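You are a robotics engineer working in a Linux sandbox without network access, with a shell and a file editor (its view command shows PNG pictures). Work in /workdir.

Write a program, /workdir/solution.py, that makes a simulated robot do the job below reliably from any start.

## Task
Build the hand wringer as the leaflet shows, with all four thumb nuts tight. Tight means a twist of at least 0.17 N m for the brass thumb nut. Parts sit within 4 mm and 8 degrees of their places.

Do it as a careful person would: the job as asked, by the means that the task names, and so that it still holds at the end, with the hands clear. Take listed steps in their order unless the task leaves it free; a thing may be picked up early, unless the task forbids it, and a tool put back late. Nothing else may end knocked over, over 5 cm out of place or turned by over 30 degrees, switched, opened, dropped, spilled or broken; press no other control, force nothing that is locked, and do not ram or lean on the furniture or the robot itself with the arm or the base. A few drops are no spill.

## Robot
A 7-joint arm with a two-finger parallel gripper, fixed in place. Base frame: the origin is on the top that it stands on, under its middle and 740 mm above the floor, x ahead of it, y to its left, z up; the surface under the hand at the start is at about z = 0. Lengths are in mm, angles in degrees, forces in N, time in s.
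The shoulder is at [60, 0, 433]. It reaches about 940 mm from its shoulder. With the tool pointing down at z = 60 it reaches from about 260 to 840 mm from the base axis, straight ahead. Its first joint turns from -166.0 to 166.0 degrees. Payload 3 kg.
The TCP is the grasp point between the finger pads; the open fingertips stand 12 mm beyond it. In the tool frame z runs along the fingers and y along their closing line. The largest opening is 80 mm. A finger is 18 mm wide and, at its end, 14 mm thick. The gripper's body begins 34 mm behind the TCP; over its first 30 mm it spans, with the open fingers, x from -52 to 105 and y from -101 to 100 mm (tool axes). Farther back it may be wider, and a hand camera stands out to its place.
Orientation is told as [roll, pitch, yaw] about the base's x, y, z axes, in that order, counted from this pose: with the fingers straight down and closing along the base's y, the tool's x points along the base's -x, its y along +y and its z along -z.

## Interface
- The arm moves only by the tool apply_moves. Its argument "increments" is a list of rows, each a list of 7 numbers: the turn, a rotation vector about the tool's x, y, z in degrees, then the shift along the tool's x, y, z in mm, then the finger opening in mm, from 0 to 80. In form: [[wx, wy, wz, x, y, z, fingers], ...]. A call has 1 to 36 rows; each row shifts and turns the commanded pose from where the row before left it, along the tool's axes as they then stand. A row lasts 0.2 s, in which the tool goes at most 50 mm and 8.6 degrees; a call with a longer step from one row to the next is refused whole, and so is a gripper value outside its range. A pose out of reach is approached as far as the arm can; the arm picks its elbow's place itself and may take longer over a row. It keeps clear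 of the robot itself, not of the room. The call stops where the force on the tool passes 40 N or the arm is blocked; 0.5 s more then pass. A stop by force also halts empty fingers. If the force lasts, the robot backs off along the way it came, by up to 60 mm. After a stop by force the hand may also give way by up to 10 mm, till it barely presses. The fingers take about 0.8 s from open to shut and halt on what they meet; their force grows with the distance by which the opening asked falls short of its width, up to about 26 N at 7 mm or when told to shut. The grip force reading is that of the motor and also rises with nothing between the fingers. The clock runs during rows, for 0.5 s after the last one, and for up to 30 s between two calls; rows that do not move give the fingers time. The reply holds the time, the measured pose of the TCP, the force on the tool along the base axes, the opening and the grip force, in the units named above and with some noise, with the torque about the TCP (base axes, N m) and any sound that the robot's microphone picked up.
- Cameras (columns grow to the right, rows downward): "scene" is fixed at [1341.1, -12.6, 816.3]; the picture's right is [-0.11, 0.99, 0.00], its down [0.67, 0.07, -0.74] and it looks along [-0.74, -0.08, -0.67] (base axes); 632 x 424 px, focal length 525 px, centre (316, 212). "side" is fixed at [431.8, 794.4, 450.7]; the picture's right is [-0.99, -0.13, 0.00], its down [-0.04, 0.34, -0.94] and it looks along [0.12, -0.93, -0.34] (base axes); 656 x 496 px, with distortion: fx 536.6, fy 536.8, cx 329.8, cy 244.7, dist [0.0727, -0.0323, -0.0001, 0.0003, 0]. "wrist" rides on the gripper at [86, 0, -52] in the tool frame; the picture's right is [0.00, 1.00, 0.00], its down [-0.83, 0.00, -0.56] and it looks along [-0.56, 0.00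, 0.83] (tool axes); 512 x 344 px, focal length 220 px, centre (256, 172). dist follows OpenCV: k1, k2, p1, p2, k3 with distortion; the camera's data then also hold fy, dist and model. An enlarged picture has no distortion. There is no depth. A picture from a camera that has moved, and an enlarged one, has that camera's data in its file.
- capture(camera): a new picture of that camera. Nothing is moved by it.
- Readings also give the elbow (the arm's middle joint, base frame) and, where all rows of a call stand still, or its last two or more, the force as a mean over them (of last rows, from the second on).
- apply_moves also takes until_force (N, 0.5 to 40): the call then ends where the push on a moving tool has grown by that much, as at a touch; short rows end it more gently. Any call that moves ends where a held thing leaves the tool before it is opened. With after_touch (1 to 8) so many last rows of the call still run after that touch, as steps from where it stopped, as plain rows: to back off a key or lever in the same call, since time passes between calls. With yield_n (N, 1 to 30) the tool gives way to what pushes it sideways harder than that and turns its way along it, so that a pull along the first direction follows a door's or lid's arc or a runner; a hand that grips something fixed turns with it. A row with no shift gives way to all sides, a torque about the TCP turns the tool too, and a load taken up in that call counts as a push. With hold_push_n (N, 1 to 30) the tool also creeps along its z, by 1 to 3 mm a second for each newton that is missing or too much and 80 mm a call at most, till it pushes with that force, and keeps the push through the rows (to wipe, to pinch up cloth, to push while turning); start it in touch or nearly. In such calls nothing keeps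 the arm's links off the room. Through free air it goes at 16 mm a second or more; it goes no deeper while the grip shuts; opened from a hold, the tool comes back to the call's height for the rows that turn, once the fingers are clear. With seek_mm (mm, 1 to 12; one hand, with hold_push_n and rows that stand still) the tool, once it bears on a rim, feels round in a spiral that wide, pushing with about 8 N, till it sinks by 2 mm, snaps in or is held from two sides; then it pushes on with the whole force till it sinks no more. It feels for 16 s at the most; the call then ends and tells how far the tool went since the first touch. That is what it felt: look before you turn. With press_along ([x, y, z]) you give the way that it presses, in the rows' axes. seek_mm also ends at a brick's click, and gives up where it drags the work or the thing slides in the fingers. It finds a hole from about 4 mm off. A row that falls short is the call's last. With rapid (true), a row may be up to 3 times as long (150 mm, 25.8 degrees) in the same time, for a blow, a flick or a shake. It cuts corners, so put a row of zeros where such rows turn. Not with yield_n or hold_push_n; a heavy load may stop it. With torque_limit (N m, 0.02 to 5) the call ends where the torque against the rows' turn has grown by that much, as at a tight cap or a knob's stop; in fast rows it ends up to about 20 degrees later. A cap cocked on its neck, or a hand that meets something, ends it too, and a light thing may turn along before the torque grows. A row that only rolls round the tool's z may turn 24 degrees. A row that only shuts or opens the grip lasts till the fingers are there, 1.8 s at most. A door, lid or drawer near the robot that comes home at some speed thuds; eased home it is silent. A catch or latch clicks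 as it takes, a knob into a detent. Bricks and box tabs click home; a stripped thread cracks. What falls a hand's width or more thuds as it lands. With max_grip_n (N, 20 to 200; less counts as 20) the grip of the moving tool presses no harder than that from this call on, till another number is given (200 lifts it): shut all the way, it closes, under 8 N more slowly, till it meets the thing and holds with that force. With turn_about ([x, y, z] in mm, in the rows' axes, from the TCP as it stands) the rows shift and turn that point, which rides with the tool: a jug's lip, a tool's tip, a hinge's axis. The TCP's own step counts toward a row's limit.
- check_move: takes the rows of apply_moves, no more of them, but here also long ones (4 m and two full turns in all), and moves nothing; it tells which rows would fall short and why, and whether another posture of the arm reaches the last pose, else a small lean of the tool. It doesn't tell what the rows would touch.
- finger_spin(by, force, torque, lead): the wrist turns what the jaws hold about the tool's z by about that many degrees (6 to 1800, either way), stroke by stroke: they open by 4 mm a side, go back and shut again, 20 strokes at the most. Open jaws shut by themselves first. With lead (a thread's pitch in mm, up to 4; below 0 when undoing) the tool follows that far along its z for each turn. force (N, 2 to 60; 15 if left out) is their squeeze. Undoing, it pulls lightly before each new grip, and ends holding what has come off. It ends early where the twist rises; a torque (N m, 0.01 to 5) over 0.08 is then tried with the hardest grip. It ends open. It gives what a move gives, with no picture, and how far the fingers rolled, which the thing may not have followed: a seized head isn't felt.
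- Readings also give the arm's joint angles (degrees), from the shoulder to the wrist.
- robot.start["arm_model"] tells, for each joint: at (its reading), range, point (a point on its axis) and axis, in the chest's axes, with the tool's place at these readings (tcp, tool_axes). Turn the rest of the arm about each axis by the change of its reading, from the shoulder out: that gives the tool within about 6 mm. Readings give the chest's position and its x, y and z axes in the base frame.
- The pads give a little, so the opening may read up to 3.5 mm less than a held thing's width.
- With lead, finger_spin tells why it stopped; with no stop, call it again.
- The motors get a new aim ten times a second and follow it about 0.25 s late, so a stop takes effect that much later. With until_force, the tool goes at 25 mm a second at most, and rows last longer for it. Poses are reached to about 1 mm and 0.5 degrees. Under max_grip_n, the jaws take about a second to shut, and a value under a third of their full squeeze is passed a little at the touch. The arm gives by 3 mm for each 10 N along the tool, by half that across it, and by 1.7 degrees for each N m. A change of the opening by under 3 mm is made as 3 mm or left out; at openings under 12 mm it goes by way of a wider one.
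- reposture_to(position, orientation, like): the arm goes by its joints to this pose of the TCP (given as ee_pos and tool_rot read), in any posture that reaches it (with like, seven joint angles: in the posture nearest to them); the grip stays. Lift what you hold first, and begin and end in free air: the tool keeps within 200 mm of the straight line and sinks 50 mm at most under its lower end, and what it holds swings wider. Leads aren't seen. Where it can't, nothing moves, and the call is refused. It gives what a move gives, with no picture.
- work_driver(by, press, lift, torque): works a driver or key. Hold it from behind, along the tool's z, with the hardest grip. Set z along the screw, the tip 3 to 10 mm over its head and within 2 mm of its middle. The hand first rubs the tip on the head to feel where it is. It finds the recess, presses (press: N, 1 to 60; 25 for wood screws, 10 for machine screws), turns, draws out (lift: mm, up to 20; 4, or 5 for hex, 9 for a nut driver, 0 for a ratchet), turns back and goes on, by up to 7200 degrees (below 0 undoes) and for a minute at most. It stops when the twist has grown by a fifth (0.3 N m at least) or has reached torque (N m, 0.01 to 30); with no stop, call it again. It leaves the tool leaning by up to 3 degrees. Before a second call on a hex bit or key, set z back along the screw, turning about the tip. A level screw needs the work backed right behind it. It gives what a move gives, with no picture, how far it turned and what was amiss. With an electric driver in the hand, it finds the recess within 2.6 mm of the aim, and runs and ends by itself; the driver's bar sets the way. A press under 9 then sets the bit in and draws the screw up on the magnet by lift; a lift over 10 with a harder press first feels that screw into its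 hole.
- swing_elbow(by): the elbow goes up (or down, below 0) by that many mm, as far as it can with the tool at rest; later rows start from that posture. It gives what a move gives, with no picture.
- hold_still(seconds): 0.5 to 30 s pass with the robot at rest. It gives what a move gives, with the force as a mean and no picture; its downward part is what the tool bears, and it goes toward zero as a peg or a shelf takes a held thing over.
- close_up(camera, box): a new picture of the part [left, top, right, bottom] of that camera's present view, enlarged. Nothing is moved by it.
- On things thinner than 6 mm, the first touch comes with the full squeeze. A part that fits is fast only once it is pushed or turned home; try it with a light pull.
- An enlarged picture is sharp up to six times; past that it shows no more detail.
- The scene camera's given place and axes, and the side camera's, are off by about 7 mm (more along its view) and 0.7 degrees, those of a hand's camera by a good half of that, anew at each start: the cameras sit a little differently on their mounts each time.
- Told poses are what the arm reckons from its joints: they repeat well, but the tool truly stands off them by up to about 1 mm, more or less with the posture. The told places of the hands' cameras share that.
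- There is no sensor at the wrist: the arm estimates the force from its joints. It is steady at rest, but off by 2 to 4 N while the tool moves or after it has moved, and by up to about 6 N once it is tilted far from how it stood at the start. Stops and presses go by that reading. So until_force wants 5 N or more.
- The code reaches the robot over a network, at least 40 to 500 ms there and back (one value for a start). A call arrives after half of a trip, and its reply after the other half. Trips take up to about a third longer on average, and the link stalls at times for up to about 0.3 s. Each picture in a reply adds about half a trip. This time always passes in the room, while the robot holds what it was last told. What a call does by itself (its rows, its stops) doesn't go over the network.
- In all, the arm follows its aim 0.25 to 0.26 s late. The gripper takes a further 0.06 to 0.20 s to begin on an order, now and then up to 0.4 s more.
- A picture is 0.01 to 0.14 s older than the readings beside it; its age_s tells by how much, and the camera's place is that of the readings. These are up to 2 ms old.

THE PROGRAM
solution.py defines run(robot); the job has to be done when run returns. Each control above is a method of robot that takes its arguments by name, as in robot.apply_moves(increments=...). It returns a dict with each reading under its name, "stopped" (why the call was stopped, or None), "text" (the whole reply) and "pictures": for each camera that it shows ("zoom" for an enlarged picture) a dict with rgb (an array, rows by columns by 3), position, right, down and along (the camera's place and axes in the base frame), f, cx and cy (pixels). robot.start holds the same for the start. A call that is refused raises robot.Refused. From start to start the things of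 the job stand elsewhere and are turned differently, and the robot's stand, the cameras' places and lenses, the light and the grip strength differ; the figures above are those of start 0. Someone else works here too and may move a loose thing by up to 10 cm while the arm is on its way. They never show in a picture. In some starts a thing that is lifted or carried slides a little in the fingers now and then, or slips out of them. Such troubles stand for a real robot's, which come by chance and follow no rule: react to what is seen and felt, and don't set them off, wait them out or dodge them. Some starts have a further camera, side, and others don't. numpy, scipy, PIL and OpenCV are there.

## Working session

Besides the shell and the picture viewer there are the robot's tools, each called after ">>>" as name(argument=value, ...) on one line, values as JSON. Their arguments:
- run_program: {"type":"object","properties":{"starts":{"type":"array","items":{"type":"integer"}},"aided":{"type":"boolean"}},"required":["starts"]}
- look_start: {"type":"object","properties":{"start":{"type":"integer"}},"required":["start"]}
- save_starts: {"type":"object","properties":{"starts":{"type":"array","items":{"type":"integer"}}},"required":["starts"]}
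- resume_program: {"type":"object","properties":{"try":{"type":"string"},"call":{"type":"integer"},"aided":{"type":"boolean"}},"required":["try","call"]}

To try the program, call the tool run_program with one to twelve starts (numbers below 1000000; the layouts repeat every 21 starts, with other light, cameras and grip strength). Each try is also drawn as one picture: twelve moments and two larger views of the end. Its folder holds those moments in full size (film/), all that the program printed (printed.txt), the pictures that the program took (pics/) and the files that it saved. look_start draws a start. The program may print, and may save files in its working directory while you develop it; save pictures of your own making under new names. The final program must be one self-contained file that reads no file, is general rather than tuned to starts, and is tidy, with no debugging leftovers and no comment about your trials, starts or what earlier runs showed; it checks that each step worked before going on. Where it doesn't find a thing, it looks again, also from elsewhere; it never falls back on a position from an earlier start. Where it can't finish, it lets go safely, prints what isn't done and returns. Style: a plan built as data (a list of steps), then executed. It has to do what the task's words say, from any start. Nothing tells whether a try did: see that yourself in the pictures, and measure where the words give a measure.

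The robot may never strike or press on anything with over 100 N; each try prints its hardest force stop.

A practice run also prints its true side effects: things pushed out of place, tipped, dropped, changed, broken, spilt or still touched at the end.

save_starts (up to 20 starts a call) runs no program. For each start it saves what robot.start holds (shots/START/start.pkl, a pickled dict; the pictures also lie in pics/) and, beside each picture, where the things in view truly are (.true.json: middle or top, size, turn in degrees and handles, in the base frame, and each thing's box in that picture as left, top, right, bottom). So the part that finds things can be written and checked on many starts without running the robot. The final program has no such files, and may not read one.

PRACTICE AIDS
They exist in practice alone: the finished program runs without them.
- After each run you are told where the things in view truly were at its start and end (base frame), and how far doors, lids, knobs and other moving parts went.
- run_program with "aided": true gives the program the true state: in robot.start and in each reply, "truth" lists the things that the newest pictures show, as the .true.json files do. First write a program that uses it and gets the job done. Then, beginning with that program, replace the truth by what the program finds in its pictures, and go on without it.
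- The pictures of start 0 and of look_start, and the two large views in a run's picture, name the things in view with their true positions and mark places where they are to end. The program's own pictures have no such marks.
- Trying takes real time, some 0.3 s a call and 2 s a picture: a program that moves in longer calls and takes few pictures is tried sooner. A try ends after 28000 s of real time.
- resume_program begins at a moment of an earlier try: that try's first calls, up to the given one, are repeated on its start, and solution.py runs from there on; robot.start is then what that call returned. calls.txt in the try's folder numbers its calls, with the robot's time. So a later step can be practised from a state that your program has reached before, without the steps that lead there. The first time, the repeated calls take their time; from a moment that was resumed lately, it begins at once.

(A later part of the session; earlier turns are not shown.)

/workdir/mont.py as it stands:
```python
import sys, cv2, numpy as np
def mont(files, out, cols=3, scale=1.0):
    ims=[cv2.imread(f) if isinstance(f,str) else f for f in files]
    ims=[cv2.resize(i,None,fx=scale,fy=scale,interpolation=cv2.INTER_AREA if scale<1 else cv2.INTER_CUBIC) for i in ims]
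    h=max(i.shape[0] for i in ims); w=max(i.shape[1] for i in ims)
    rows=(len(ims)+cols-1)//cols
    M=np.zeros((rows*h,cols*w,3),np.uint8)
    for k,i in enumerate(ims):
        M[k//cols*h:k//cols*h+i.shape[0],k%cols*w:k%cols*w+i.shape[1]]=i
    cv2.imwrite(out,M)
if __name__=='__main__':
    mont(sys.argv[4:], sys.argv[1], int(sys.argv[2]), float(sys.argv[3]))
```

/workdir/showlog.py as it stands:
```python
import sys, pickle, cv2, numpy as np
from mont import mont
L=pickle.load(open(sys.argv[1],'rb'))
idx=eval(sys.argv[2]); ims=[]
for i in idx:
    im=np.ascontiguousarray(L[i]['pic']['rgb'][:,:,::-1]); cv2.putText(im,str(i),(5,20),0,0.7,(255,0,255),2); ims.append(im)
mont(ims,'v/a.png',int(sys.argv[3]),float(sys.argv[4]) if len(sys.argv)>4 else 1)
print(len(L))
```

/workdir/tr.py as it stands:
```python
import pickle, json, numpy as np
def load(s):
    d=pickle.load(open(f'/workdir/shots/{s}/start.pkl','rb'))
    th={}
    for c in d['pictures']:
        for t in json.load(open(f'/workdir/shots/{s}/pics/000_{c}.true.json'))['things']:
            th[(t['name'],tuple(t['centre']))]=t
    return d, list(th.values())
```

View /workdir/v/a.png

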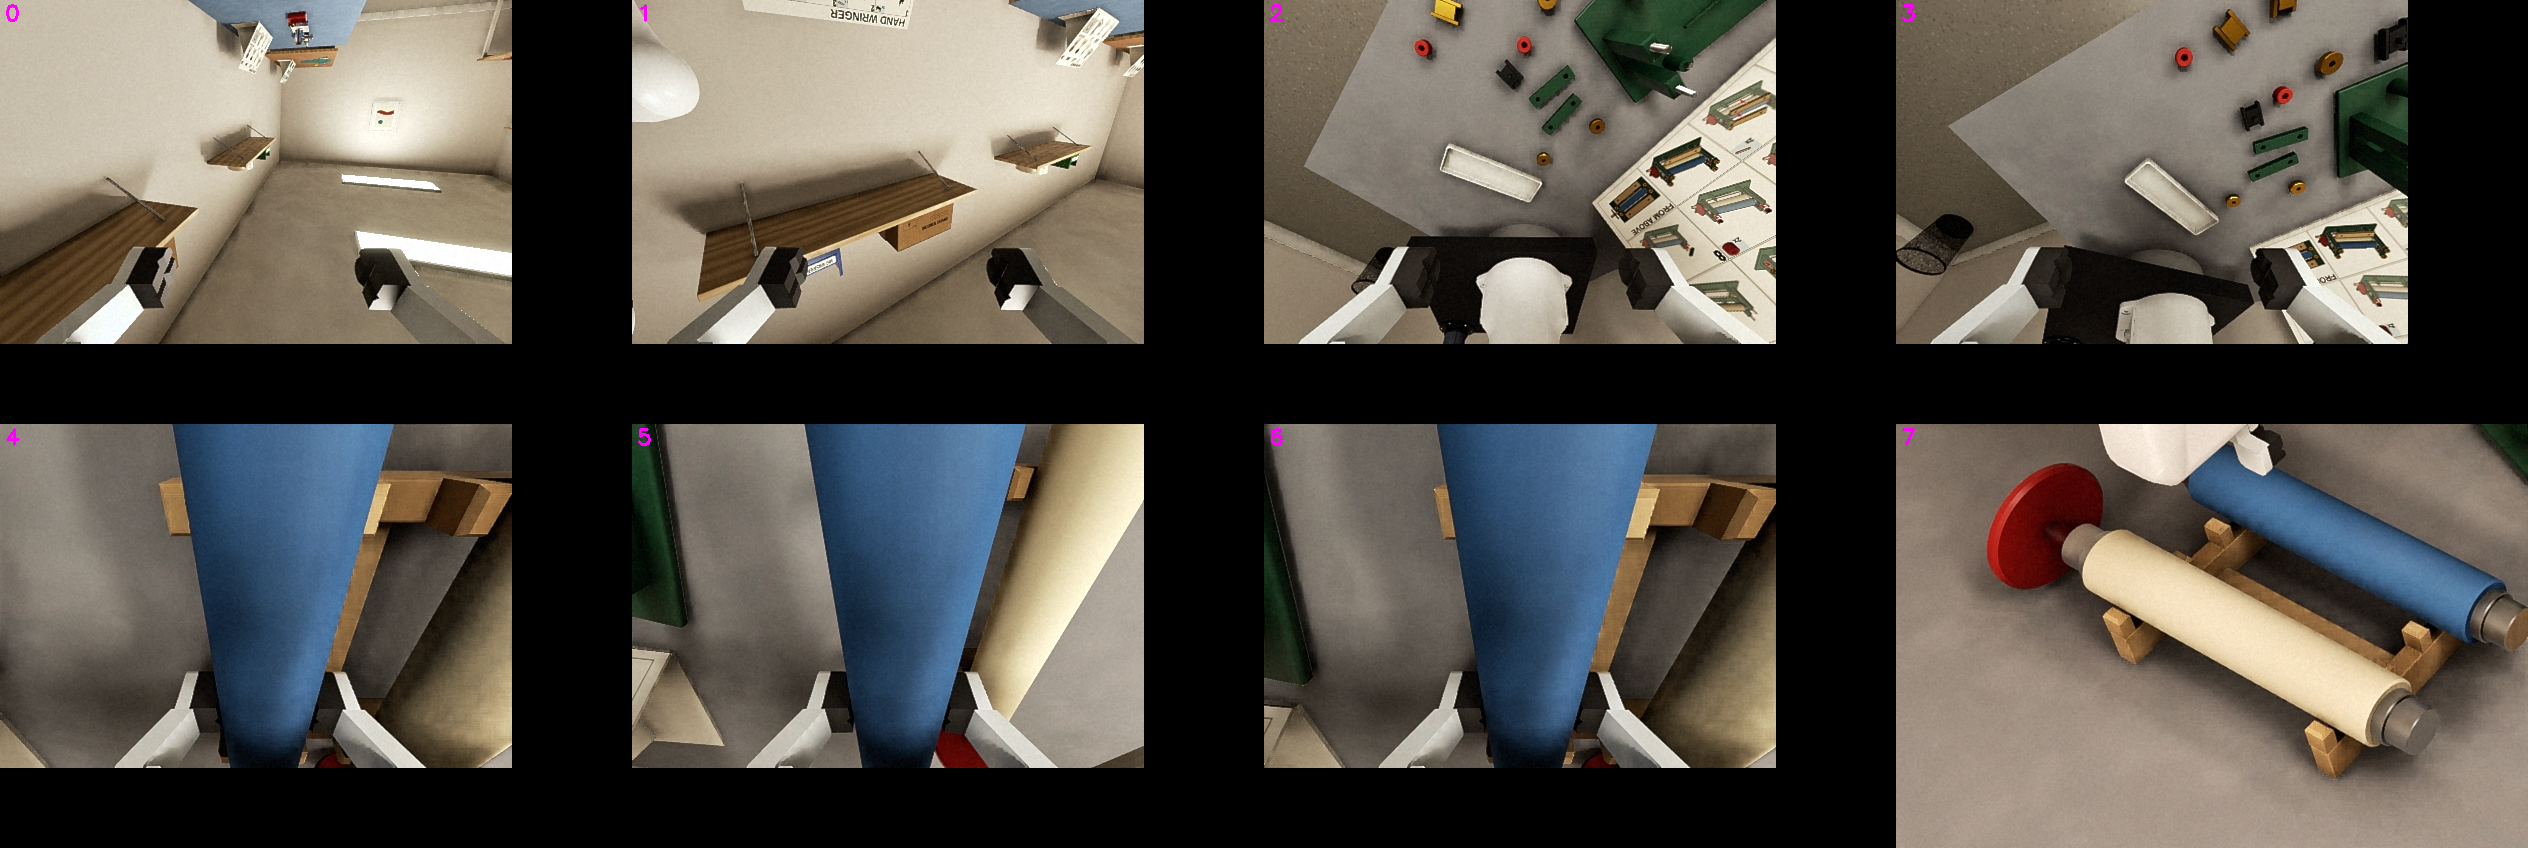

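```bash
cd /workdir; cat > geo.py <<'EOF'
import numpy as np, pickle, cv2, json
np.set_printoptions(precision=1,suppress=True,linewidth=160)
def ray(c,u,v):
    d=np.array(c['along'])+(u-c['cx'])/c['f']*np.array(c['right'])+(v-c['cy'])/c['f']*np.array(c['down']); return np.array(c['position']),d/np.linalg.norm(d)
def tri(rs):
    A=sum(np.eye(3)-np.outer(d,d) for o,d in rs); b=sum((np.eye(3)-np.outer(d,d))@o for o,d in rs)
    P=np.linalg.solve(A,b); return P,[round(float(np.linalg.norm(np.cross(P-o,d))),1) for o,d in rs]
def onz(c,u,v,z):
    o,d=ray(c,u,v); return o+d*(z-o[2])/d[2]
EOF
python3 - <<'EOF'
from geo import *
from scipy.spatial.transform import Rotation as Rot
L=pickle.load(open('runs/006_start0/log.pkl','rb')); c0,c1,c2,c3=[l['pic'] for l in L[:4]]
F=Rot.from_euler('z',136,degrees=True).as_matrix(); C=np.array([528,-207,0]); fr=lambda P:F.T@(P-C)
A=tri([ray(c0,197,209),ray(c1,345,188)]); B=tri([ray(c0,133,202),ray(c1,297,174)]); print(A,B,fr(A[0]),fr(B[0]))
for u,v in [(74,234),(66,297)]:
    P=onz(c1,u,v,A[0][2]); print(P,fr(P))
print('bracket foot',tri([ray(c0,107,178),ray(c1,287,152)]), tri([ray(c0,164,220),ray(c1,314,186)]))
print('stand',[onz(c2,u,v,z) for u,v,z in [(145,238,60),(332,238,60),(334,252,100)]], tri([ray(c2,332,238),ray(c3,354,286)]),tri([ray(c2,145,238),ray(c3,170,246)]))
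L5=pickle.load(open('runs/005_start0/log.pkl','rb')); c=L5[16]['pic']
bl=onz(c,327,114,0); br=onz(c,109,128,0); print('leaflet bottom',bl,br,fr(bl),fr(br),np.linalg.norm(bl-br))
s=json.load(open('shots/0/pics/000_scene.json'))
for (u,v),(u2,v2) in [((353,269),(132,98)),((65,282),(276,36))]:
    T=tri([ray(c,u,v),ray(s,u2,v2)]); print(T,fr(T[0]))
print('table', [ (onz(c2,u,v,0),fr(onz(c2,u,v,0))) for u,v in [(41,166),(123,1),(166,236)]], onz(s,535,181,0), onz(s,166,420,0), onz(s,0,205,0))
EOF
```

```text
(array([ 743.1, -608.9,  811.9]), [3.3, 3.3]) (array([ 553.1, -887.4,  861.2]), [2.9, 2.9]) [-433.9  139.7  811.9] [-490.7  472.   861.2]
[ -49.  -147.2  811.9] [456.6 357.8 811.9]
[123.9  24.7 811.9] [451.6 114.1 811.9]
bracket foot (array([ 496.9, -779.1,  711.7]), [3.4, 3.4]) (array([ 625.3, -573.2,  799.7]), [6.1, 6.1])
stand [array([127.1, 225.3,  60. ]), array([ 128.9, -151.3,   60. ]), array([ 138.9, -141.8,  100. ])] (array([ 147.1, -143.7,   74.5]), [0.4, 0.4]) (array([154.7, 208.3,  79.8]), [2.1, 2.1])
leaflet bottom [ 537.6 -379.     0. ] [ 176.3 -144.8    0. ] [-126.4  117.1    0. ] [296.2 199.6   0. ] 430.5607280095484
(array([ 456.5, -477.7,  280.7]), [1.8, 1.8]) [-136.6  244.4  280.7]
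(array([  66.9, -263.8,  246.5]), [12.5, 12.5]) [292.3 361.2 246.5]
table [(array([260.7, 411.6,   0. ]), array([ 622. , -259.3,    0. ])), (array([509.8, 170.3,   0. ]), array([ 275.2, -258.8,    0. ])), (array([ 61.1, 218.6,   0. ]), array([631.5,  18.2,   0. ]))] [278.5 418.5   0. ] [ 969.4 -295.1    0. ] [ 503.2 -847.3    0. ]
```

```bash
cd /workdir
python3 showlog.py runs/005_start0/log.pkl '[21,22,24,25,27,28]' 3 1.3
```

```text
34
```

View /workdir/v/a.png

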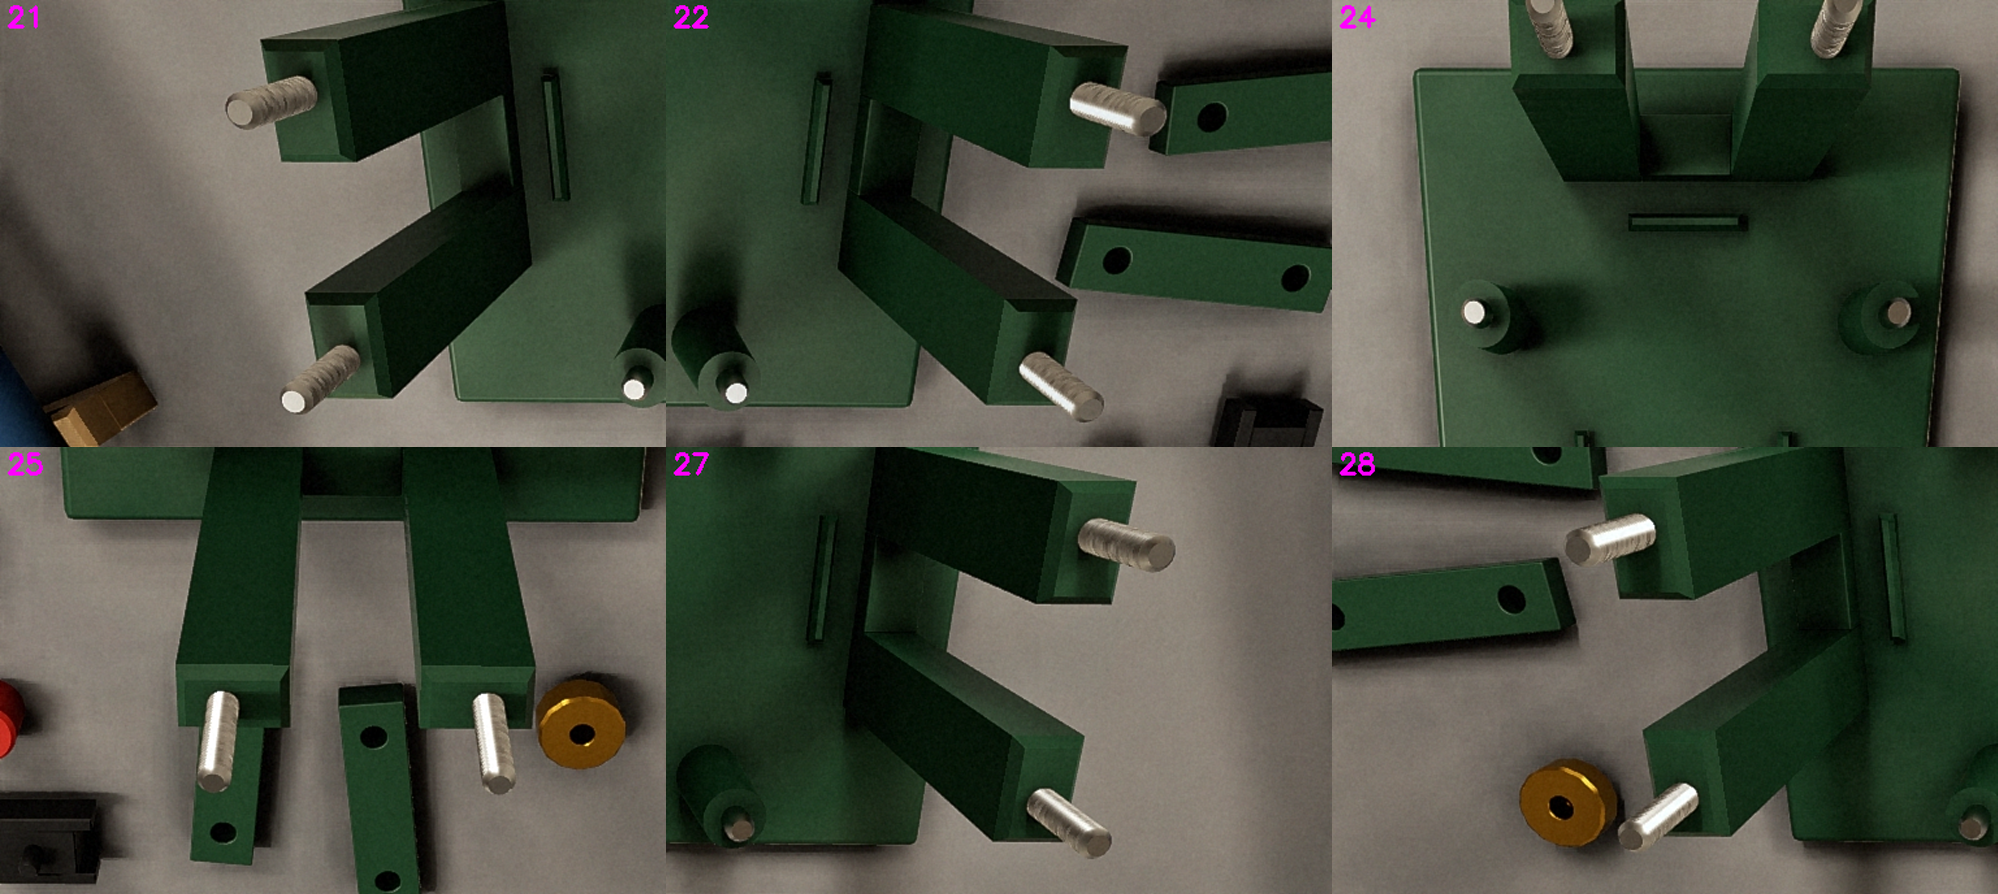

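```bash
cd /workdir; cat > ba1.py <<'EOF'
from geo import *
from scipy.spatial.transform import Rotation as Rot
from scipy.optimize import least_squares
L=pickle.load(open('runs/005_start0/log.pkl','rb'))
names=dict(xs=112,ys=27,xo=119,xi=105,yo=36,yi=12,zc=124,zb=8,xp=70,yp=55,zp=58,zs=20)
O={21:(0,0,[((239,112),'-xs,ys,150'),((293,402),'-xs,-ys,150'),((262,40),'-xo,yo,zc'),((281,161),'-xo,yi,zc'),((356,161),'-xi,yi,zc'),((306,293),'-xo,-yi,zc'),((379,292),'-xi,-yi,zc'),((391,397),'-xi,-yo,zc'),((531,264),'-xi,-yo,zb'),((633,389),'-xp,-yp,zp'),((503,95),'-xi,yi,zs'),((511,186),'-xi,-yi,zs')]),
22:(666,0,[((1152,119),'xs,ys,150'),((1090,407),'xs,-ys,150'),((1128,46),'xo,yo,zc'),((1105,168),'xo,yi,zc'),((1030,166),'xi,yi,zc'),((1076,299),'xo,-yi,zc'),((1003,298),'xi,-yi,zc'),((987,403),'xi,-yo,zc'),((839,266),'xi,-yo,zb'),((736,393),'xp,-yp,zp')]),
27:(666,447,[((1162,553),'-xs,-ys,150'),((1098,843),'-xs,ys,150'),((1136,481),'-xo,-yo,zc'),((1112,604),'-xo,-yi,zc'),((1036,603),'-xi,-yi,zc'),((1084,736),'-xo,yi,zc'),((1009,735),'-xi,yi,zc'),((994,840),'-xi,yo,zc'),((741,829),'-xp,yp,zp')]),
28:(1332,447,[((1577,549),'xs,-ys,150'),((1631,838),'xs,ys,150'),((1599,476),'xo,-yo,zc'),((1619,598),'xo,-yi,zc'),((1694,599),'xi,-yi,zc'),((1644,731),'xo,yi,zc'),((1718,731),'xi,yi,zc'),((1731,835),'xi,yo,zc'),((1973,827),'xp,yp,zp')]),
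24:(1332,0,[((1473,312),'-xp,-yp,zp'),((1898,312),'-xp,yp,zp'),((1565,180),'-xi,-yo,zb')]),
25:(0,447,[((213,779),'xs,-ys,150'),((500,782),'xs,ys,150'),((176,664),'xi,-yo,zc'),((290,665),'xi,-yi,zc'),((420,666),'xi,yi,zc'),((535,667),'xi,yo,zc'),((290,726),'xo,-yi,zc'),((419,728),'xo,yi,zc')])}
def res(x):
    d=dict(zip(names,x[9:])); F=Rot.from_euler('z',x[2],degrees=True).as_matrix(); out=[]
    for i,(ox,oy,ps) in O.items():
        c=L[i]['pic']; C=np.array([c['right'],c['down'],c['along']]).T; o=c['position']+C@x[3:6]; C=C@Rot.from_rotvec(x[6:9],degrees=True).as_matrix()
        for (u,v),e in ps:
            P=C.T@(F@np.array(eval(e,{},d))+[x[0],x[1],0]-o)
            out+=[c['cx']+c['f']*P[0]/P[2]-(u-ox)/1.3,c['cy']+c['f']*P[1]/P[2]-(v-oy)/1.3]
    return np.array(out)
s=least_squares(res,[528,-207,136,0,0,0,0,0,0,*names.values()])
np.set_printoptions(precision=2)
print(s.x[:9],{k:round(float(v),2) for k,v in zip(names,s.x[9:])},np.std(s.fun),np.abs(s.fun).max())
EOF
python3 ba1.py
```

```text
[ 529.22 -205.96  176.57  -60.45   42.7  -104.98   -0.29   16.38  -37.3 ] {'xs': 170.45, 'ys': 38.0, 'xo': 179.97, 'xi': 158.96, 'yo': 51.22, 'yi': 18.84, 'zc': 110.03, 'zb': -57.35, 'xp': 105.78, 'yp': 81.91, 'zp': 12.29, 'zs': -43.57} 0.9170531149766673 3.449761486227601
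```

```bash
cd /workdir; sed -i 's/    return np.array(out)/    return np.r_[out, x[3:6]\/3, x[6:9]\/0.3, (d["zb"]-8)*3]/' ba1.py; python3 ba1.py
```

```text
[ 529.07 -206.76  135.8    -4.23    0.11   -0.97   -0.02   -0.26   -0.1 ] {'xs': 115.53, 'ys': 25.74, 'xo': 122.18, 'xi': 107.94, 'yo': 34.72, 'yi': 12.78, 'zc': 122.5, 'zb': 8.01, 'xp': 71.71, 'yp': 55.44, 'zp': 56.08, 'zs': 17.56} 0.9900430157401825 4.132678124558765
```

```bash
cd /workdir; mkdir -p src; cat > src/10_geometry.py <<'EOF'
import cv2
import numpy as np
from scipy.spatial.transform import Rotation

# ---------------------------------------------------------------- poses (4 x 4, mm and degrees)

X, Y, Z = np.eye(3)


def spin(vector):
    """The rotation matrix of a rotation vector in degrees."""
    return cv2.Rodrigues(np.radians(np.asarray(vector, float)))[0]


def spin_of(matrix):
    return Rotation.from_matrix(matrix[:3, :3]).as_rotvec(degrees=True)


def pose(at=(0, 0, 0), turn=None):
    T = np.eye(4)
    T[:3, 3] = at
    if turn is not None:
        T[:3, :3] = turn
    return T


def flat(x, y, z=0.0, yaw=0.0):
    return pose((x, y, z), spin(yaw * Z))


def twist(v):
    return pose(v[:3], spin(v[3:6]))


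def inverse(T):
    return pose(-T[:3, :3].T @ T[:3, 3], T[:3, :3].T)


def carry(T, points):
    return np.asarray(points, float) @ T[:3, :3].T + T[:3, 3]


def shifted(T, by):
    return pose(T[:3, 3] + by, T[:3, :3])


def yaw_of(T):
    return np.degrees(np.arctan2(T[1, 0], T[0, 0]))


def wrap(angle, period=360.0):
    return (angle + period / 2) % period - period / 2


def apart(A, B):
    """The distance and the angle between two poses."""
    return np.linalg.norm(A[:3, 3] - B[:3, 3]), np.linalg.norm(spin_of(inverse(A) @ B))


def between(A, B, share):
    return pose(A[:3, 3] + share * (B[:3, 3] - A[:3, 3]), A[:3, :3] @ spin(share * spin_of(inverse(A) @ B)))


class Shape:
    """A body made of boxes and rods, with the edges that a camera can see on it."""

    def __init__(self, step=1.5):
        self.step = step
        self.boxes, self.rods, self.outlined = [], [], []
        self.points, self.tangents = np.zeros((0, 3)), np.zeros((0, 3))

    def _add(self, points, tangents):
        self.points = np.vstack([self.points, points])
        self.tangents = np.vstack([self.tangents, np.broadcast_to(tangents, points.shape)])

    def _along(self, a, b):
        length = np.linalg.norm(b - a)
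        count = int(np.clip(length / self.step, 1, 10 + length / (4 * self.step)))
        return a + np.outer((np.arange(count) + 0.75) / (count + 0.5), b - a), (b - a) / length

    def line(self, a, b):
        self._add(*self._along(np.array(a, float), np.array(b, float)))

    def rectangle(self, x0, x1, y0, y1, z):
        corners = [(x0, y0, z), (x1, y0, z), (x1, y1, z), (x0, y1, z)]
        for k in range(4):
            self.line(corners[k - 1], corners[k])

    def circle(self, centre, radius, axis=2):
        angle = np.linspace(0, 2 * np.pi, max(16, int(2 * np.pi * radius / self.step)), endpoint=False)
        u, v = np.eye(3)[(axis + 1) % 3], np.eye(3)[(axis + 2) % 3]
        cos, sin = np.cos(angle)[:, None], np.sin(angle)[:, None]
        self._add(np.array(centre) + radius * (cos * u + sin * v), cos * v - sin * u)

    def box(self, xs, ys, zs, top=False, uprights=False):
        self.boxes.append(np.sort([xs, ys, zs], axis=1).T.astype(float))
        if top:
            self.rectangle(*xs, *ys, zs[1])
        if uprights:
            for x in xs:
                for y in ys:
                    self.line((x, y, zs[0]), (x, y, zs[1]))

    def rod(self, start, axis, length, radius, outline=True):
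        """A cylinder that runs from start along one of the body's axes."""
        rod = (np.array(start, float) + min(length, 0) * np.eye(3)[axis], axis, abs(length), radius)
        self.rods.append(rod)
        if outline:
            self.outlined.append(rod)

    def edges(self, eye):
        """Edge points and their directions, with the outlines of the rods as seen from eye."""
        points, tangents = [self.points], [self.tangents]
        for start, axis, length, radius in self.outlined:
            e = np.eye(3)[axis]
            u = (eye - start) * (1 - e)
            distance = max(np.linalg.norm(u), 1e-6)
            cos = min(radius / distance, 1.0)
            for side in (-1, 1):
                a = start + radius / distance * (cos * u + side * np.sqrt(1 - cos * cos) * np.cross(e, u))
                line, tangent = self._along(a, a + length * e)
                points.append(line)
                tangents.append(np.broadcast_to(tangent, line.shape))
        return np.vstack(points), np.vstack(tangents)

    def hides(self, points, eye, slack=0.25):
        """Which of the points this body covers, seen from eye; both in the body's frame."""
        way = eye - points
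        way = np.where(np.abs(way) < 1e-9, 1e-9, way)
        hidden = np.zeros(len(points), bool)
        for low, high in self.boxes:
            a, b = (low + slack - points) / way, (high - slack - points) / way
            hidden |= np.maximum(np.minimum(a, b).max(1), 0) < np.minimum(np.maximum(a, b).min(1), 1)
        for start, axis, length, radius in self.rods:
            across = np.arange(3) != axis
            p, w = (points - start)[:, across], way[:, across]
            ww, pw = (w * w).sum(1), (p * w).sum(1)
            square = pw * pw - ww * ((p * p).sum(1) - (radius - slack) ** 2)
            root = np.sqrt(np.maximum(square, 0))
            a = (start[axis] + slack - points[:, axis]) / way[:, axis]
            b = a + (length - 2 * slack) / way[:, axis]
            enter = np.maximum(np.maximum(np.minimum(a, b), (-pw - root) / ww), 0)
            hidden |= (square > 0) & (enter < np.minimum(np.minimum(np.maximum(a, b), (root - pw) / ww), 1))
        return hidden

    def distance(self, points):
        """The signed distance of each point from the body."""
        gaps = [np.maximum(low - points, points - high) for low, high in self.boxes]
        for start, axis, length, radius in self.rods:
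            p = points - start
            radial = np.hypot(p[:, (axis + 1) % 3], p[:, (axis + 2) % 3]) - radius
            gaps.append(np.stack([radial, np.maximum(-p[:, axis], p[:, axis] - length)], 1))
        return np.min([np.linalg.norm(np.maximum(g, 0), axis=1) + np.minimum(g.max(1), 0) for g in gaps], 0)
EOF
cat > src/30_vision.py <<'EOF'


# ---------------------------------------------------------------- fitting shapes to pictures

class View:
    """A picture and its camera; mount is the correction to the camera's told place."""

    def __init__(self, picture, mount=np.eye(4)):
        self.rgb = np.asarray(picture["rgb"])
        self.f, self.centre = picture["f"], np.array([picture["cx"], picture["cy"]]) - 0.5
        axes = np.array([picture["right"], picture["down"], picture["along"]], float).T
        self.told = pose(picture["position"], Rotation.from_matrix(axes).as_matrix())
        self.camera = self.told @ mount
        self.size = np.array(self.rgb.shape[1::-1])
        self.tone = cv2.GaussianBlur(np.sqrt(self.rgb.astype(np.float32) + 6), (0, 0), 0.8)
        self.grain = 1.5 * np.median(np.linalg.norm(self.tone[:, 2:] - self.tone[:, :-2], axis=2)) / 2 + 0.02
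        self.covers = []

    def pixels(self, points):
        """Pixels of points given in the camera's frame."""
        return self.centre + self.f * points[..., :2] / np.maximum(points[..., 2:], 1.0)

    def project(self, points):
        return self.pixels(carry(inverse(self.camera), points))

    def on_level(self, pixels, z):
        """Where the rays through these pixels meet the level z."""
        flat_rays = (np.asarray(pixels, float) - self.centre) / self.f
        rays = np.concatenate([flat_rays, np.ones_like(flat_rays[..., :1])], -1) @ self.camera[:3, :3].T
        return self.camera[:3, 3] + rays * (z - self.camera[2, 3]) / np.minimum(rays[..., 2:], -1e-3)

    def inside(self, pixels, margin=0):
        return ((pixels >= margin) & (pixels <= self.size - 1 - margin)).all(-1)

    def sample(self, image, pixels):
        pixels = pixels.astype(np.float32)
        return cv2.remap(image, pixels[..., 0], pixels[..., 1], cv2.INTER_LINEAR, borderMode=cv2.BORDER_REPLICATE)

    def outline(self, shape, to_camera):
        """Which edge points of a shape are in sight, with their pixels and the edges' normals there."""
        eye = inverse(to_camera)[:3, 3]
        points, tangents = shape.edges(eye)
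        seen = carry(to_camera, points)
        pixels = self.pixels(seen)
        along = self.pixels(carry(to_camera, points + 0.1 * tangents)) - pixels
        length = np.linalg.norm(along, axis=1)
        keep = self.inside(pixels, 3) & (seen[:, 2] > 20) & (length > 0.02 * self.f / np.abs(seen[:, 2]))
        keep[keep] = ~shape.hides(points[keep], eye)
        for cover, place in self.covers:
            to_cover = inverse(place) @ self.camera
            keep[keep] = ~cover.hides(carry(to_cover, seen[keep]), to_cover[:3, 3])
        along = along[keep] / length[keep, None]
        return keep, points[keep], pixels[keep], np.stack([-along[:, 1], along[:, 0]], 1)

    def profiles(self, pixels, normals, reach):
        """How sharply the picture changes across each edge point, from -reach to reach pixels beside it."""
        steps = np.arange(-reach - 1, reach + 2)[None, :, None]
        along = np.stack([normals[:, 1], -normals[:, 0]], 1)
        strip = sum(self.sample(self.tone, (pixels + k * along)[:, None] + steps * normals[:, None]) for k in (-1.5, 0, 1.5))
        return np.linalg.norm(strip[:, 2:] - strip[:, :-2], axis=2) / (6 * self.grain)

    def ridges(self, pixels, normals, reach):
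        """The candidates for an edge beside each point: their offsets and their weights, from 0 to 1."""
        g = self.profiles(pixels, normals, reach + 3)
        left, middle, right = g[:, 2:-4], g[:, 3:-3], g[:, 4:-2]
        peak = (middle >= left) & (middle > right)
        offsets = np.arange(-reach, reach + 1) + peak * 0.5 * (right - left) / np.maximum(2 * middle - left - right, 1e-6)
        height = np.maximum(middle - 0.7 * np.minimum(g[:, :-6], g[:, 6:]), 0) ** 2
        return offsets, peak * height / (height + 4.0)


def adjust(shape, views, to_camera, sigma, reach=10, rounds=7):
    """Finds the parameters x, near 0 as sigma tells, with which the shape lies on the edges in the views.

    to_camera(x, k) gives the shape's pose in the camera of view k. Returns x, the share of the
    shape's edge points that were found, and their number.
    """
    sigma = np.asarray(sigma, float)
    x = np.zeros(len(sigma))
    found = count = 0
    for width in np.r_[np.geomspace(reach / 2, 0.9, rounds), 0.9, 0.9]:
        normal, pull = np.diag(1 / sigma ** 2), -x / sigma ** 2
        found = count = 0
        for k, view in enumerate(views):
            _, points, pixels, normals = view.outline(shape, to_camera(x, k))
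            if len(points) < 4:
                continue
            offsets, weights = view.ridges(pixels, normals, int(2.5 * width) + 1)
            found += (weights * (np.abs(offsets) < 1.5)).max(1).sum()
            count += len(points)
            weights = weights * np.exp(-0.5 * (offsets / width) ** 2)
            total = weights.sum(1)
            miss = (weights * offsets).sum(1) / (total + 1e-6)
            trust = total / (total + 0.3) / (1.0 + width) ** 2
            J = np.stack([((view.pixels(carry(to_camera(x + step, k), points)) - pixels) * normals).sum(1) * 100
                          for step in 0.01 * np.eye(len(x))], 1)
            normal += J.T @ (J * trust[:, None])
            pull += J.T @ (miss * trust)
        x += np.linalg.solve(normal, pull)
    return x, found / max(count, 1), count
EOF
cat > dev.py <<'EOF'
import pickle, json, glob, sys, time
for _f in ('10_geometry','30_vision'): exec(open(f'/workdir/src/{_f}.py').read())
from mont import mont
np.set_printoptions(precision=2,suppress=True,linewidth=170)
def draw(view, shape, T, im=None, col=(255,0,255), sc=1):
    if im is None: im=cv2.resize(np.ascontiguousarray(view.rgb[:,:,::-1]),None,fx=sc,fy=sc,interpolation=cv2.INTER_CUBIC); im=(255*(im/255.)**0.7).astype(np.uint8)
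    _,p,px,n=view.outline(shape,T)
    for u in px: cv2.circle(im,tuple(int(v) for v in np.round(((u+.5)*sc-.5)*16)),12,col,-1,cv2.LINE_AA,4)
    return im
def dimfit(make, dims, views, to_camera, sigma, dsig=1.0, reach=10, rounds=10, x=None, fixed=()):
    """dev: like adjust, with the dims free too"""
    names=[n for n in dims if n not in fixed]; sigma=np.r_[sigma,[dsig]*len(names)]; n0=len(sigma)-len(names)
    x=np.r_[np.zeros(n0) if x is None else x, np.zeros(len(names))]
    def mk(x): return make(**{**dims,**{n:dims[n]+v for n,v in zip(names,x[n0:])}})
    for width in np.r_[np.geomspace(reach/2,0.9,rounds),0.9,0.9]:
        N,b=np.diag(1/sigma**2),-x/sigma**2; sh=mk(x); shs=[mk(x+1e-4*e) for e in np.eye(len(x))[n0:]]; st=[]
        for k,v in enumerate(views):
            T=to_camera(x[:n0],k); keep,P,px,nr=v.outline(sh,T)
            if len(P)<4: st.append((0,0)); continue
            off,w=v.ridges(px,nr,int(2.5*width)+1); fo=(w*(np.abs(off)<1.5)).max(1).mean()
            w=w*np.exp(-.5*(off/width)**2); tot=w.sum(1); miss=(w*off).sum(1)/(tot+1e-6); tr=tot/(tot+.3)/(1+width)**2
            J=[((v.pixels(carry(to_camera(x[:n0]+e,k),P))-px)*nr).sum(1)*100 for e in .01*np.eye(n0)]
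            for s2 in shs:
                P2=s2.edges(inverse(T)[:3,3])[0]
                J.append(((v.pixels(carry(T,P2[keep]))-px)*nr).sum(1)*1e4 if len(P2)==len(keep) else 0*miss)
            J=np.stack(J,1); N+=J.T@(J*tr[:,None]); b+=J.T@(miss*tr); st.append((round(fo,2),round(float(np.sqrt((miss**2*tr).sum()/tr.sum())),2)))
        x+=np.linalg.solve(N,b)
    sd=np.sqrt(np.diag(np.linalg.inv(N)))
    print(' '.join(f'{n}={dims[n]+v:.2f}({s:.2f})' for n,v,s in zip(names,x[n0:],sd[n0:]))); print([(float(a),b) for a,b in st])
    return x[:n0], mk(x)
EOF
cat > f1.py <<'EOF'
from dev import *
def frame(xs,ys,xo,xi,yo,yi,zc,zt,ct,cy,zb,xp,yp,zp,zs,rs,rt,zpb,rpb,rp,rpt,bx,by,bz):
    s=Shape(2.0)
    s.box((-132,132),(-75,75),(0,7)); s.rectangle(-bx,bx,-by,by,bz)
    for a in (-1,1):
        s.box((a*xi,a*xo),(-yi,yi),(zb,zs),top=True)
        for b in (-1,1):
            s.box((a*xi,a*xo),(b*yi,b*yo),(zb,zc),top=True,uprights=True)
            s.box((a*(xi+ct),a*(xo-ct)),(b*(yi+cy),b*(yo-ct)),(zc-1,zt),top=True)
            s.rod((a*xs,b*ys,zt),2,148-zt,rs); s.circle((a*xs,b*ys,150),rt)
            s.rod((a*xp,b*yp,zb),2,zpb-zb,rpb); s.circle((a*xp,b*yp,zpb),rpb)
            s.rod((a*xp,b*yp,zpb),2,zp-2-zpb,rp); s.circle((a*xp,b*yp,zp),rpt)
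        s.line((a*xi,-yo,zb),(a*xi,yo,zb))
    return s
D=dict(xs=115.3,ys=25.7,xo=122.1,xi=108.1,yo=34.7,yi=12.7,zc=122.5,zt=125.1,ct=1.5,cy=2.1,zb=8.01,xp=71.7,yp=55.4,zp=56.1,zs=17.6,rs=3.01,rt=2.1,zpb=48.1,rpb=8.01,rp=3.01,rpt=2.5,bx=131.6,by=74.6,bz=7.6)
if __name__=='__main__':
    L=pickle.load(open('runs/005_start0/log.pkl','rb'))[20:29]
    L+=pickle.load(open('runs/004_start0/log.pkl','rb'))[:6]
    M0=twist([-4.2,0.1,-1,-.02,-.26,-.1]); F0=flat(529.07,-206.76,0,135.8)
    views=[View(l['pic']) for l in L]; grp=[0,0,0,1,1,1,2,2,2,3,3,3,4,5,6]
    def tc(x,k):
        g=grp[k]; return inverse(views[k].told@M0@twist(x[:6])@twist(x[12+6*g:18+6*g]))@F0@twist(x[6:12])
    sig=[3,3,3,.3,.3,.3, 2,2,1,.01,.01,1]+[.3,.3,.3,.04,.04,.04]*7
    x,sh=dimfit(frame,D,views,tc,sig,reach=8)
    print(x.reshape(-1,6)); print([round(float(v.grain),3) for v in views])
    mont([draw(views[k],sh,tc(x,k),sc=1.3) for k in (0,1,4,10,12,14)],'v/a.png',3)
EOF
time python3 f1.py
```

```text
xs=114.59(0.19) ys=25.57(0.05) xo=121.63(0.19) xi=107.33(0.17) yo=34.73(0.06) yi=12.70(0.03) zc=121.52(0.17) zt=124.95(0.18) ct=1.63(0.04) cy=1.75(0.07) zb=7.33(0.34) xp=71.37(0.12) yp=55.15(0.10) zp=56.09(0.35) zs=17.12(0.30) rs=3.07(0.03) rt=2.12(0.03) zpb=46.79(0.34) rpb=8.29(0.04) rp=2.41(0.11) rpt=2.68(0.05) bx=131.87(0.23) by=74.81(0.16) bz=10.83(0.45)
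[(0.8299999833106995, 0.44), (0.8500000238418579, 0.41), (0.7799999713897705, 0.43), (0.75, 0.53), (0.7699999809265137, 0.39), (0.8299999833106995, 0.51), (0.7599999904632568, 0.51), (0.7799999713897705, 0.46), (0.7200000286102295, 0.46), (0.75, 0.52), (0.8500000238418579, 0.44), (0.8100000023841858, 0.47), (0.38999998569488525, 0.76), (0.3100000023841858, 0.93), (0.75, 0.65)]
[[ 0.73 -0.42  2.08  0.06 -0.18  0.1 ]
 [ 0.06  0.02  0.23  0.    0.   -0.17]
 [ 0.08 -0.12  0.14 -0.02  0.02 -0.03]
 [-0.13  0.09 -0.25  0.01 -0.02  0.  ]
 [ 0.09  0.15 -0.25  0.   -0.02  0.03]
 [ 0.03  0.47 -0.41  0.02 -0.   -0.01]
 [-0.06 -0.03  0.15 -0.    0.01 -0.01]
 [ 0.11 -0.51  0.07 -0.01  0.02  0.01]
 [-0.12 -0.06  0.57  0.   -0.02  0.  ]]
[0.142, 0.136, 0.15, 0.163, 0.144, 0.147, 0.14, 0.136, 0.145, 0.156, 0.108, 0.127, 0.122, 0.12, 0.146]
real	0m7.211s
user	0m13.683s
sys	0m0.110s
```

View /workdir/v/a.png

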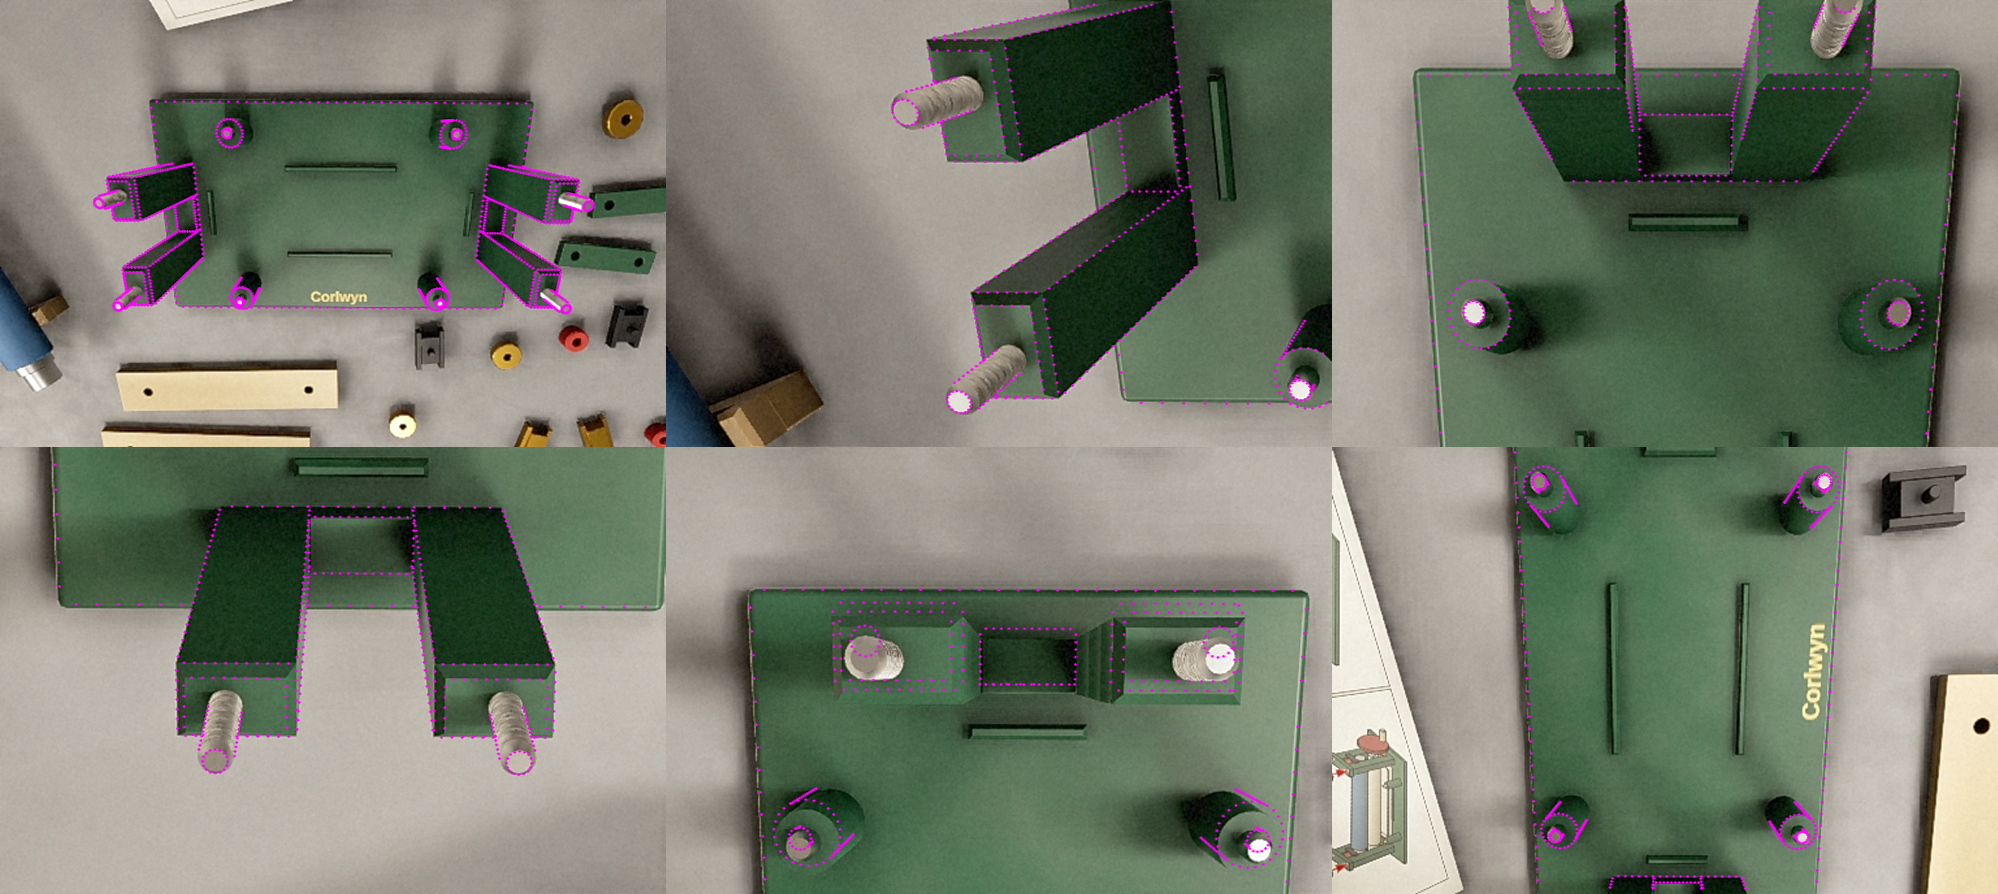

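```bash
cd /workdir; sed -i 's/print(\[(float(a),b) for a,b in st\])/print([(round(float(a),2),b) for a,b in st])/' dev.py; python3 - <<'EOF'
from f1 import *
L=pickle.load(open('runs/005_start0/log.pkl','rb'))[20:29]
L+=pickle.load(open('runs/004_start0/log.pkl','rb'))[:6]
M0=twist([-3.5,-0.3,1,.04,-.44,0]); F0=flat(529.1,-206.76,0,135.65)
views=[View(l['pic']) for l in L]; grp=[0,0,0,1,1,1,2,2,2,3,3,3,4,5,6]
D.update(xs=114.6,ys=25.57,xo=121.63,xi=107.33,zc=121.52,zt=124.95,ct=1.6,cy=1.75,zb=7.4,xp=71.37,yp=55.15,zs=17.1,zpb=46.8,rpb=8.29,rp=3.4,rpt=2.68,bx=131.87,by=74.8,bz=7.7)
sh=frame(**D)
for k,v in enumerate(views):
    x,sc,n=adjust(sh,[v],lambda x,_: inverse(v.told@M0@twist(x))@F0,[3,3,3,.3,.3,.3],reach=30,rounds=12)
    print(k,x,round(sc,2),n, np.round(L[k]['p']), L[k]['pic'].get('age_s'))
EOF
```

```text
0 [-0.01 -0.16  0.6  -0.01  0.03 -0.03] 0.8 1146 [ 541. -194.  319.] 0.045
1 [ 0.02 -0.03  0.25 -0.    0.04 -0.02] 0.87 443 [ 541. -194.  319.] 0.04
2 [ 0.05 -0.16  0.39 -0.01  0.01 -0.05] 0.78 476 [ 541. -194.  319.] 0.045
3 [-0.52  0.45  0.08  0.1   0.03 -0.  ] 0.72 831 [ 514. -194.  319.] 0.026
4 [-0.02 -0.25 -0.09 -0.03 -0.03 -0.03] 0.76 423 [ 514. -194.  319.] 0.044
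5 [-0.28  0.72 -0.19  0.16  0.01 -0.01] 0.8 359 [ 514. -194.  319.] 0.039
6 [0.01 0.54 0.   0.09 0.01 0.04] 0.75 1145 [ 515. -220.  318.] 0.042
7 [ 0.24  0.15  0.04  0.02 -0.02  0.  ] 0.78 459 [ 515. -220.  318.] 0.03
8 [ 0.28 -0.34 -0.02 -0.04 -0.01 -0.06] 0.72 426 [ 515. -220.  318.] 0.021
9 [ 0.7   1.02  0.06  0.1  -0.09 -0.03] 0.69 655 [ 574. -251.  341.] 0.021
10 [ 0.01  0.98  0.07  0.09  0.01 -0.04] 0.87 417 [ 574. -251.  341.] 0.026
11 [ 0.26  0.74  0.13  0.07 -0.02 -0.05] 0.78 459 [ 574. -251.  341.] 0.037
12 [-0.25  0.19  3.09  0.49  0.08 -0.1 ] 0.52 415 [ 495. -175.  232.] 0.041
13 [ 0.53 -0.96  2.29 -0.55 -0.07  0.16] 0.51 412 [ 653. -328.  231.] 0.031
14 [ 0.48  0.44  2.24  0.14 -0.12 -0.04] 0.7 423 [ 574. -251.  232.] 0.044
```

```bash
cd /workdir; cat > f2.py <<'EOF'
from f1 import *
L=pickle.load(open('runs/005_start0/log.pkl','rb'))[20:29]
L+=pickle.load(open('runs/004_start0/log.pkl','rb'))[:6]
M0=twist([-3.5,-0.3,1,.04,-.44,0]); F0=flat(529.1,-206.76,0,135.65)
views=[View(l['pic']) for l in L]; grp=[0,0,0,1,1,1,2,2,2,3,3,3,4,5,6]
D.update(xs=114.6,ys=25.57,xo=121.63,xi=107.33,zc=121.52,zt=124.95,ct=1.6,cy=1.75,zb=7.4,xp=71.37,yp=55.15,zs=17.1,zpb=46.8,rpb=8.29,rp=3.4,rpt=2.68,bx=131.87,by=74.8,bz=7.7)
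def tc(x,k):
    g=grp[k]; return np.diag([1+x[-1]/100,1+x[-1]/100,1,1])@inverse(views[k].told@M0@twist(x[:6])@twist(x[12+6*g:18+6*g]))@F0@twist(x[6:12])
for fs in (0.001,2):
    sig=[3,3,3,.3,.3,.3, 2,2,1,.01,.01,1]+[.3,.3,.3,.04,.04,.04]*7+[fs]
    x,sh=dimfit(frame,D,views,tc,sig,reach=36,rounds=16)
    print(x[:-1].reshape(-1,6),x[-1])
mont([draw(views[k],sh,tc(x,k),sc=1.3) for k in (12,13,14)],'v/a.png',3)
EOF
python3 f2.py
```

```text
xs=113.00(0.18) ys=25.31(0.05) xo=120.75(0.18) xi=106.61(0.16) yo=34.49(0.06) yi=12.61(0.03) zc=121.40(0.18) zt=124.78(0.19) ct=1.60(0.03) cy=-0.17(0.07) zb=7.80(0.34) xp=70.76(0.12) yp=55.09(0.10) zp=55.86(0.35) zs=17.62(0.31) rs=0.59(0.04) rt=2.76(0.03) zpb=48.37(0.40) rpb=4.82(0.05) rp=2.72(0.11) rpt=2.82(0.05) bx=132.19(0.23) by=74.63(0.15) bz=9.94(0.44)
[(0.78, 0.52), (0.72, 0.54), (0.68, 0.5), (0.75, 0.56), (0.66, 0.53), (0.7, 0.64), (0.7, 0.54), (0.67, 0.56), (0.66, 0.58), (0.69, 0.63), (0.81, 0.49), (0.79, 0.57), (0.47, 0.74), (0.52, 0.77), (0.58, 0.76)]
[[ 0.18  0.01  2.01  0.07 -0.04  0.06]
 [ 0.16  0.02  0.29  0.    0.   -0.08]
 [ 0.16 -0.12  0.27 -0.01  0.02 -0.02]
 [-0.13  0.01 -0.37 -0.03 -0.02 -0.01]
 [ 0.01  0.17 -0.2   0.02 -0.01  0.03]
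 [ 0.    0.17 -0.13 -0.    0.01 -0.01]
 [-0.03 -0.23  0.01  0.03  0.01  0.01]
 [ 0.12  0.19  0.14 -0.02  0.02  0.  ]
 [-0.13 -0.19  0.3   0.02 -0.03  0.  ]] 9.02963299932319e-08
xs=113.04(0.19) ys=25.34(0.05) xo=120.76(0.19) xi=106.62(0.17) yo=34.49(0.06) yi=12.61(0.03) zc=121.45(0.19) zt=124.84(0.19) ct=1.60(0.03) cy=-0.17(0.07) zb=7.82(0.36) xp=70.77(0.13) yp=55.10(0.11) zp=55.88(0.35) zs=17.65(0.32) rs=0.63(0.04) rt=2.77(0.03) zpb=48.67(0.40) rpb=4.77(0.05) rp=2.72(0.11) rpt=2.81(0.05) bx=132.21(0.24) by=74.63(0.16) bz=9.96(0.44)
[(0.77, 0.52), (0.72, 0.54), (0.68, 0.49), (0.75, 0.56), (0.66, 0.53), (0.69, 0.63), (0.7, 0.54), (0.69, 0.56), (0.66, 0.57), (0.7, 0.63), (0.81, 0.48), (0.76, 0.58), (0.48, 0.74), (0.52, 0.76), (0.57, 0.75)]
[[ 0.18  0.05  1.92  0.08 -0.04  0.06]
 [ 0.16  0.02  0.26  0.    0.   -0.08]
 [ 0.15 -0.11  0.26 -0.01  0.02 -0.02]
 [-0.12  0.02 -0.38 -0.02 -0.02 -0.01]
 [ 0.01  0.17 -0.2   0.01 -0.01  0.03]
 [-0.    0.17 -0.14 -0.01  0.01 -0.01]
 [-0.04 -0.24  0.01  0.03  0.01  0.01]
 [ 0.12  0.19  0.15 -0.02  0.02  0.01]
 [-0.12 -0.2   0.31  0.02 -0.03  0.  ]] 0.024002568809921365
```

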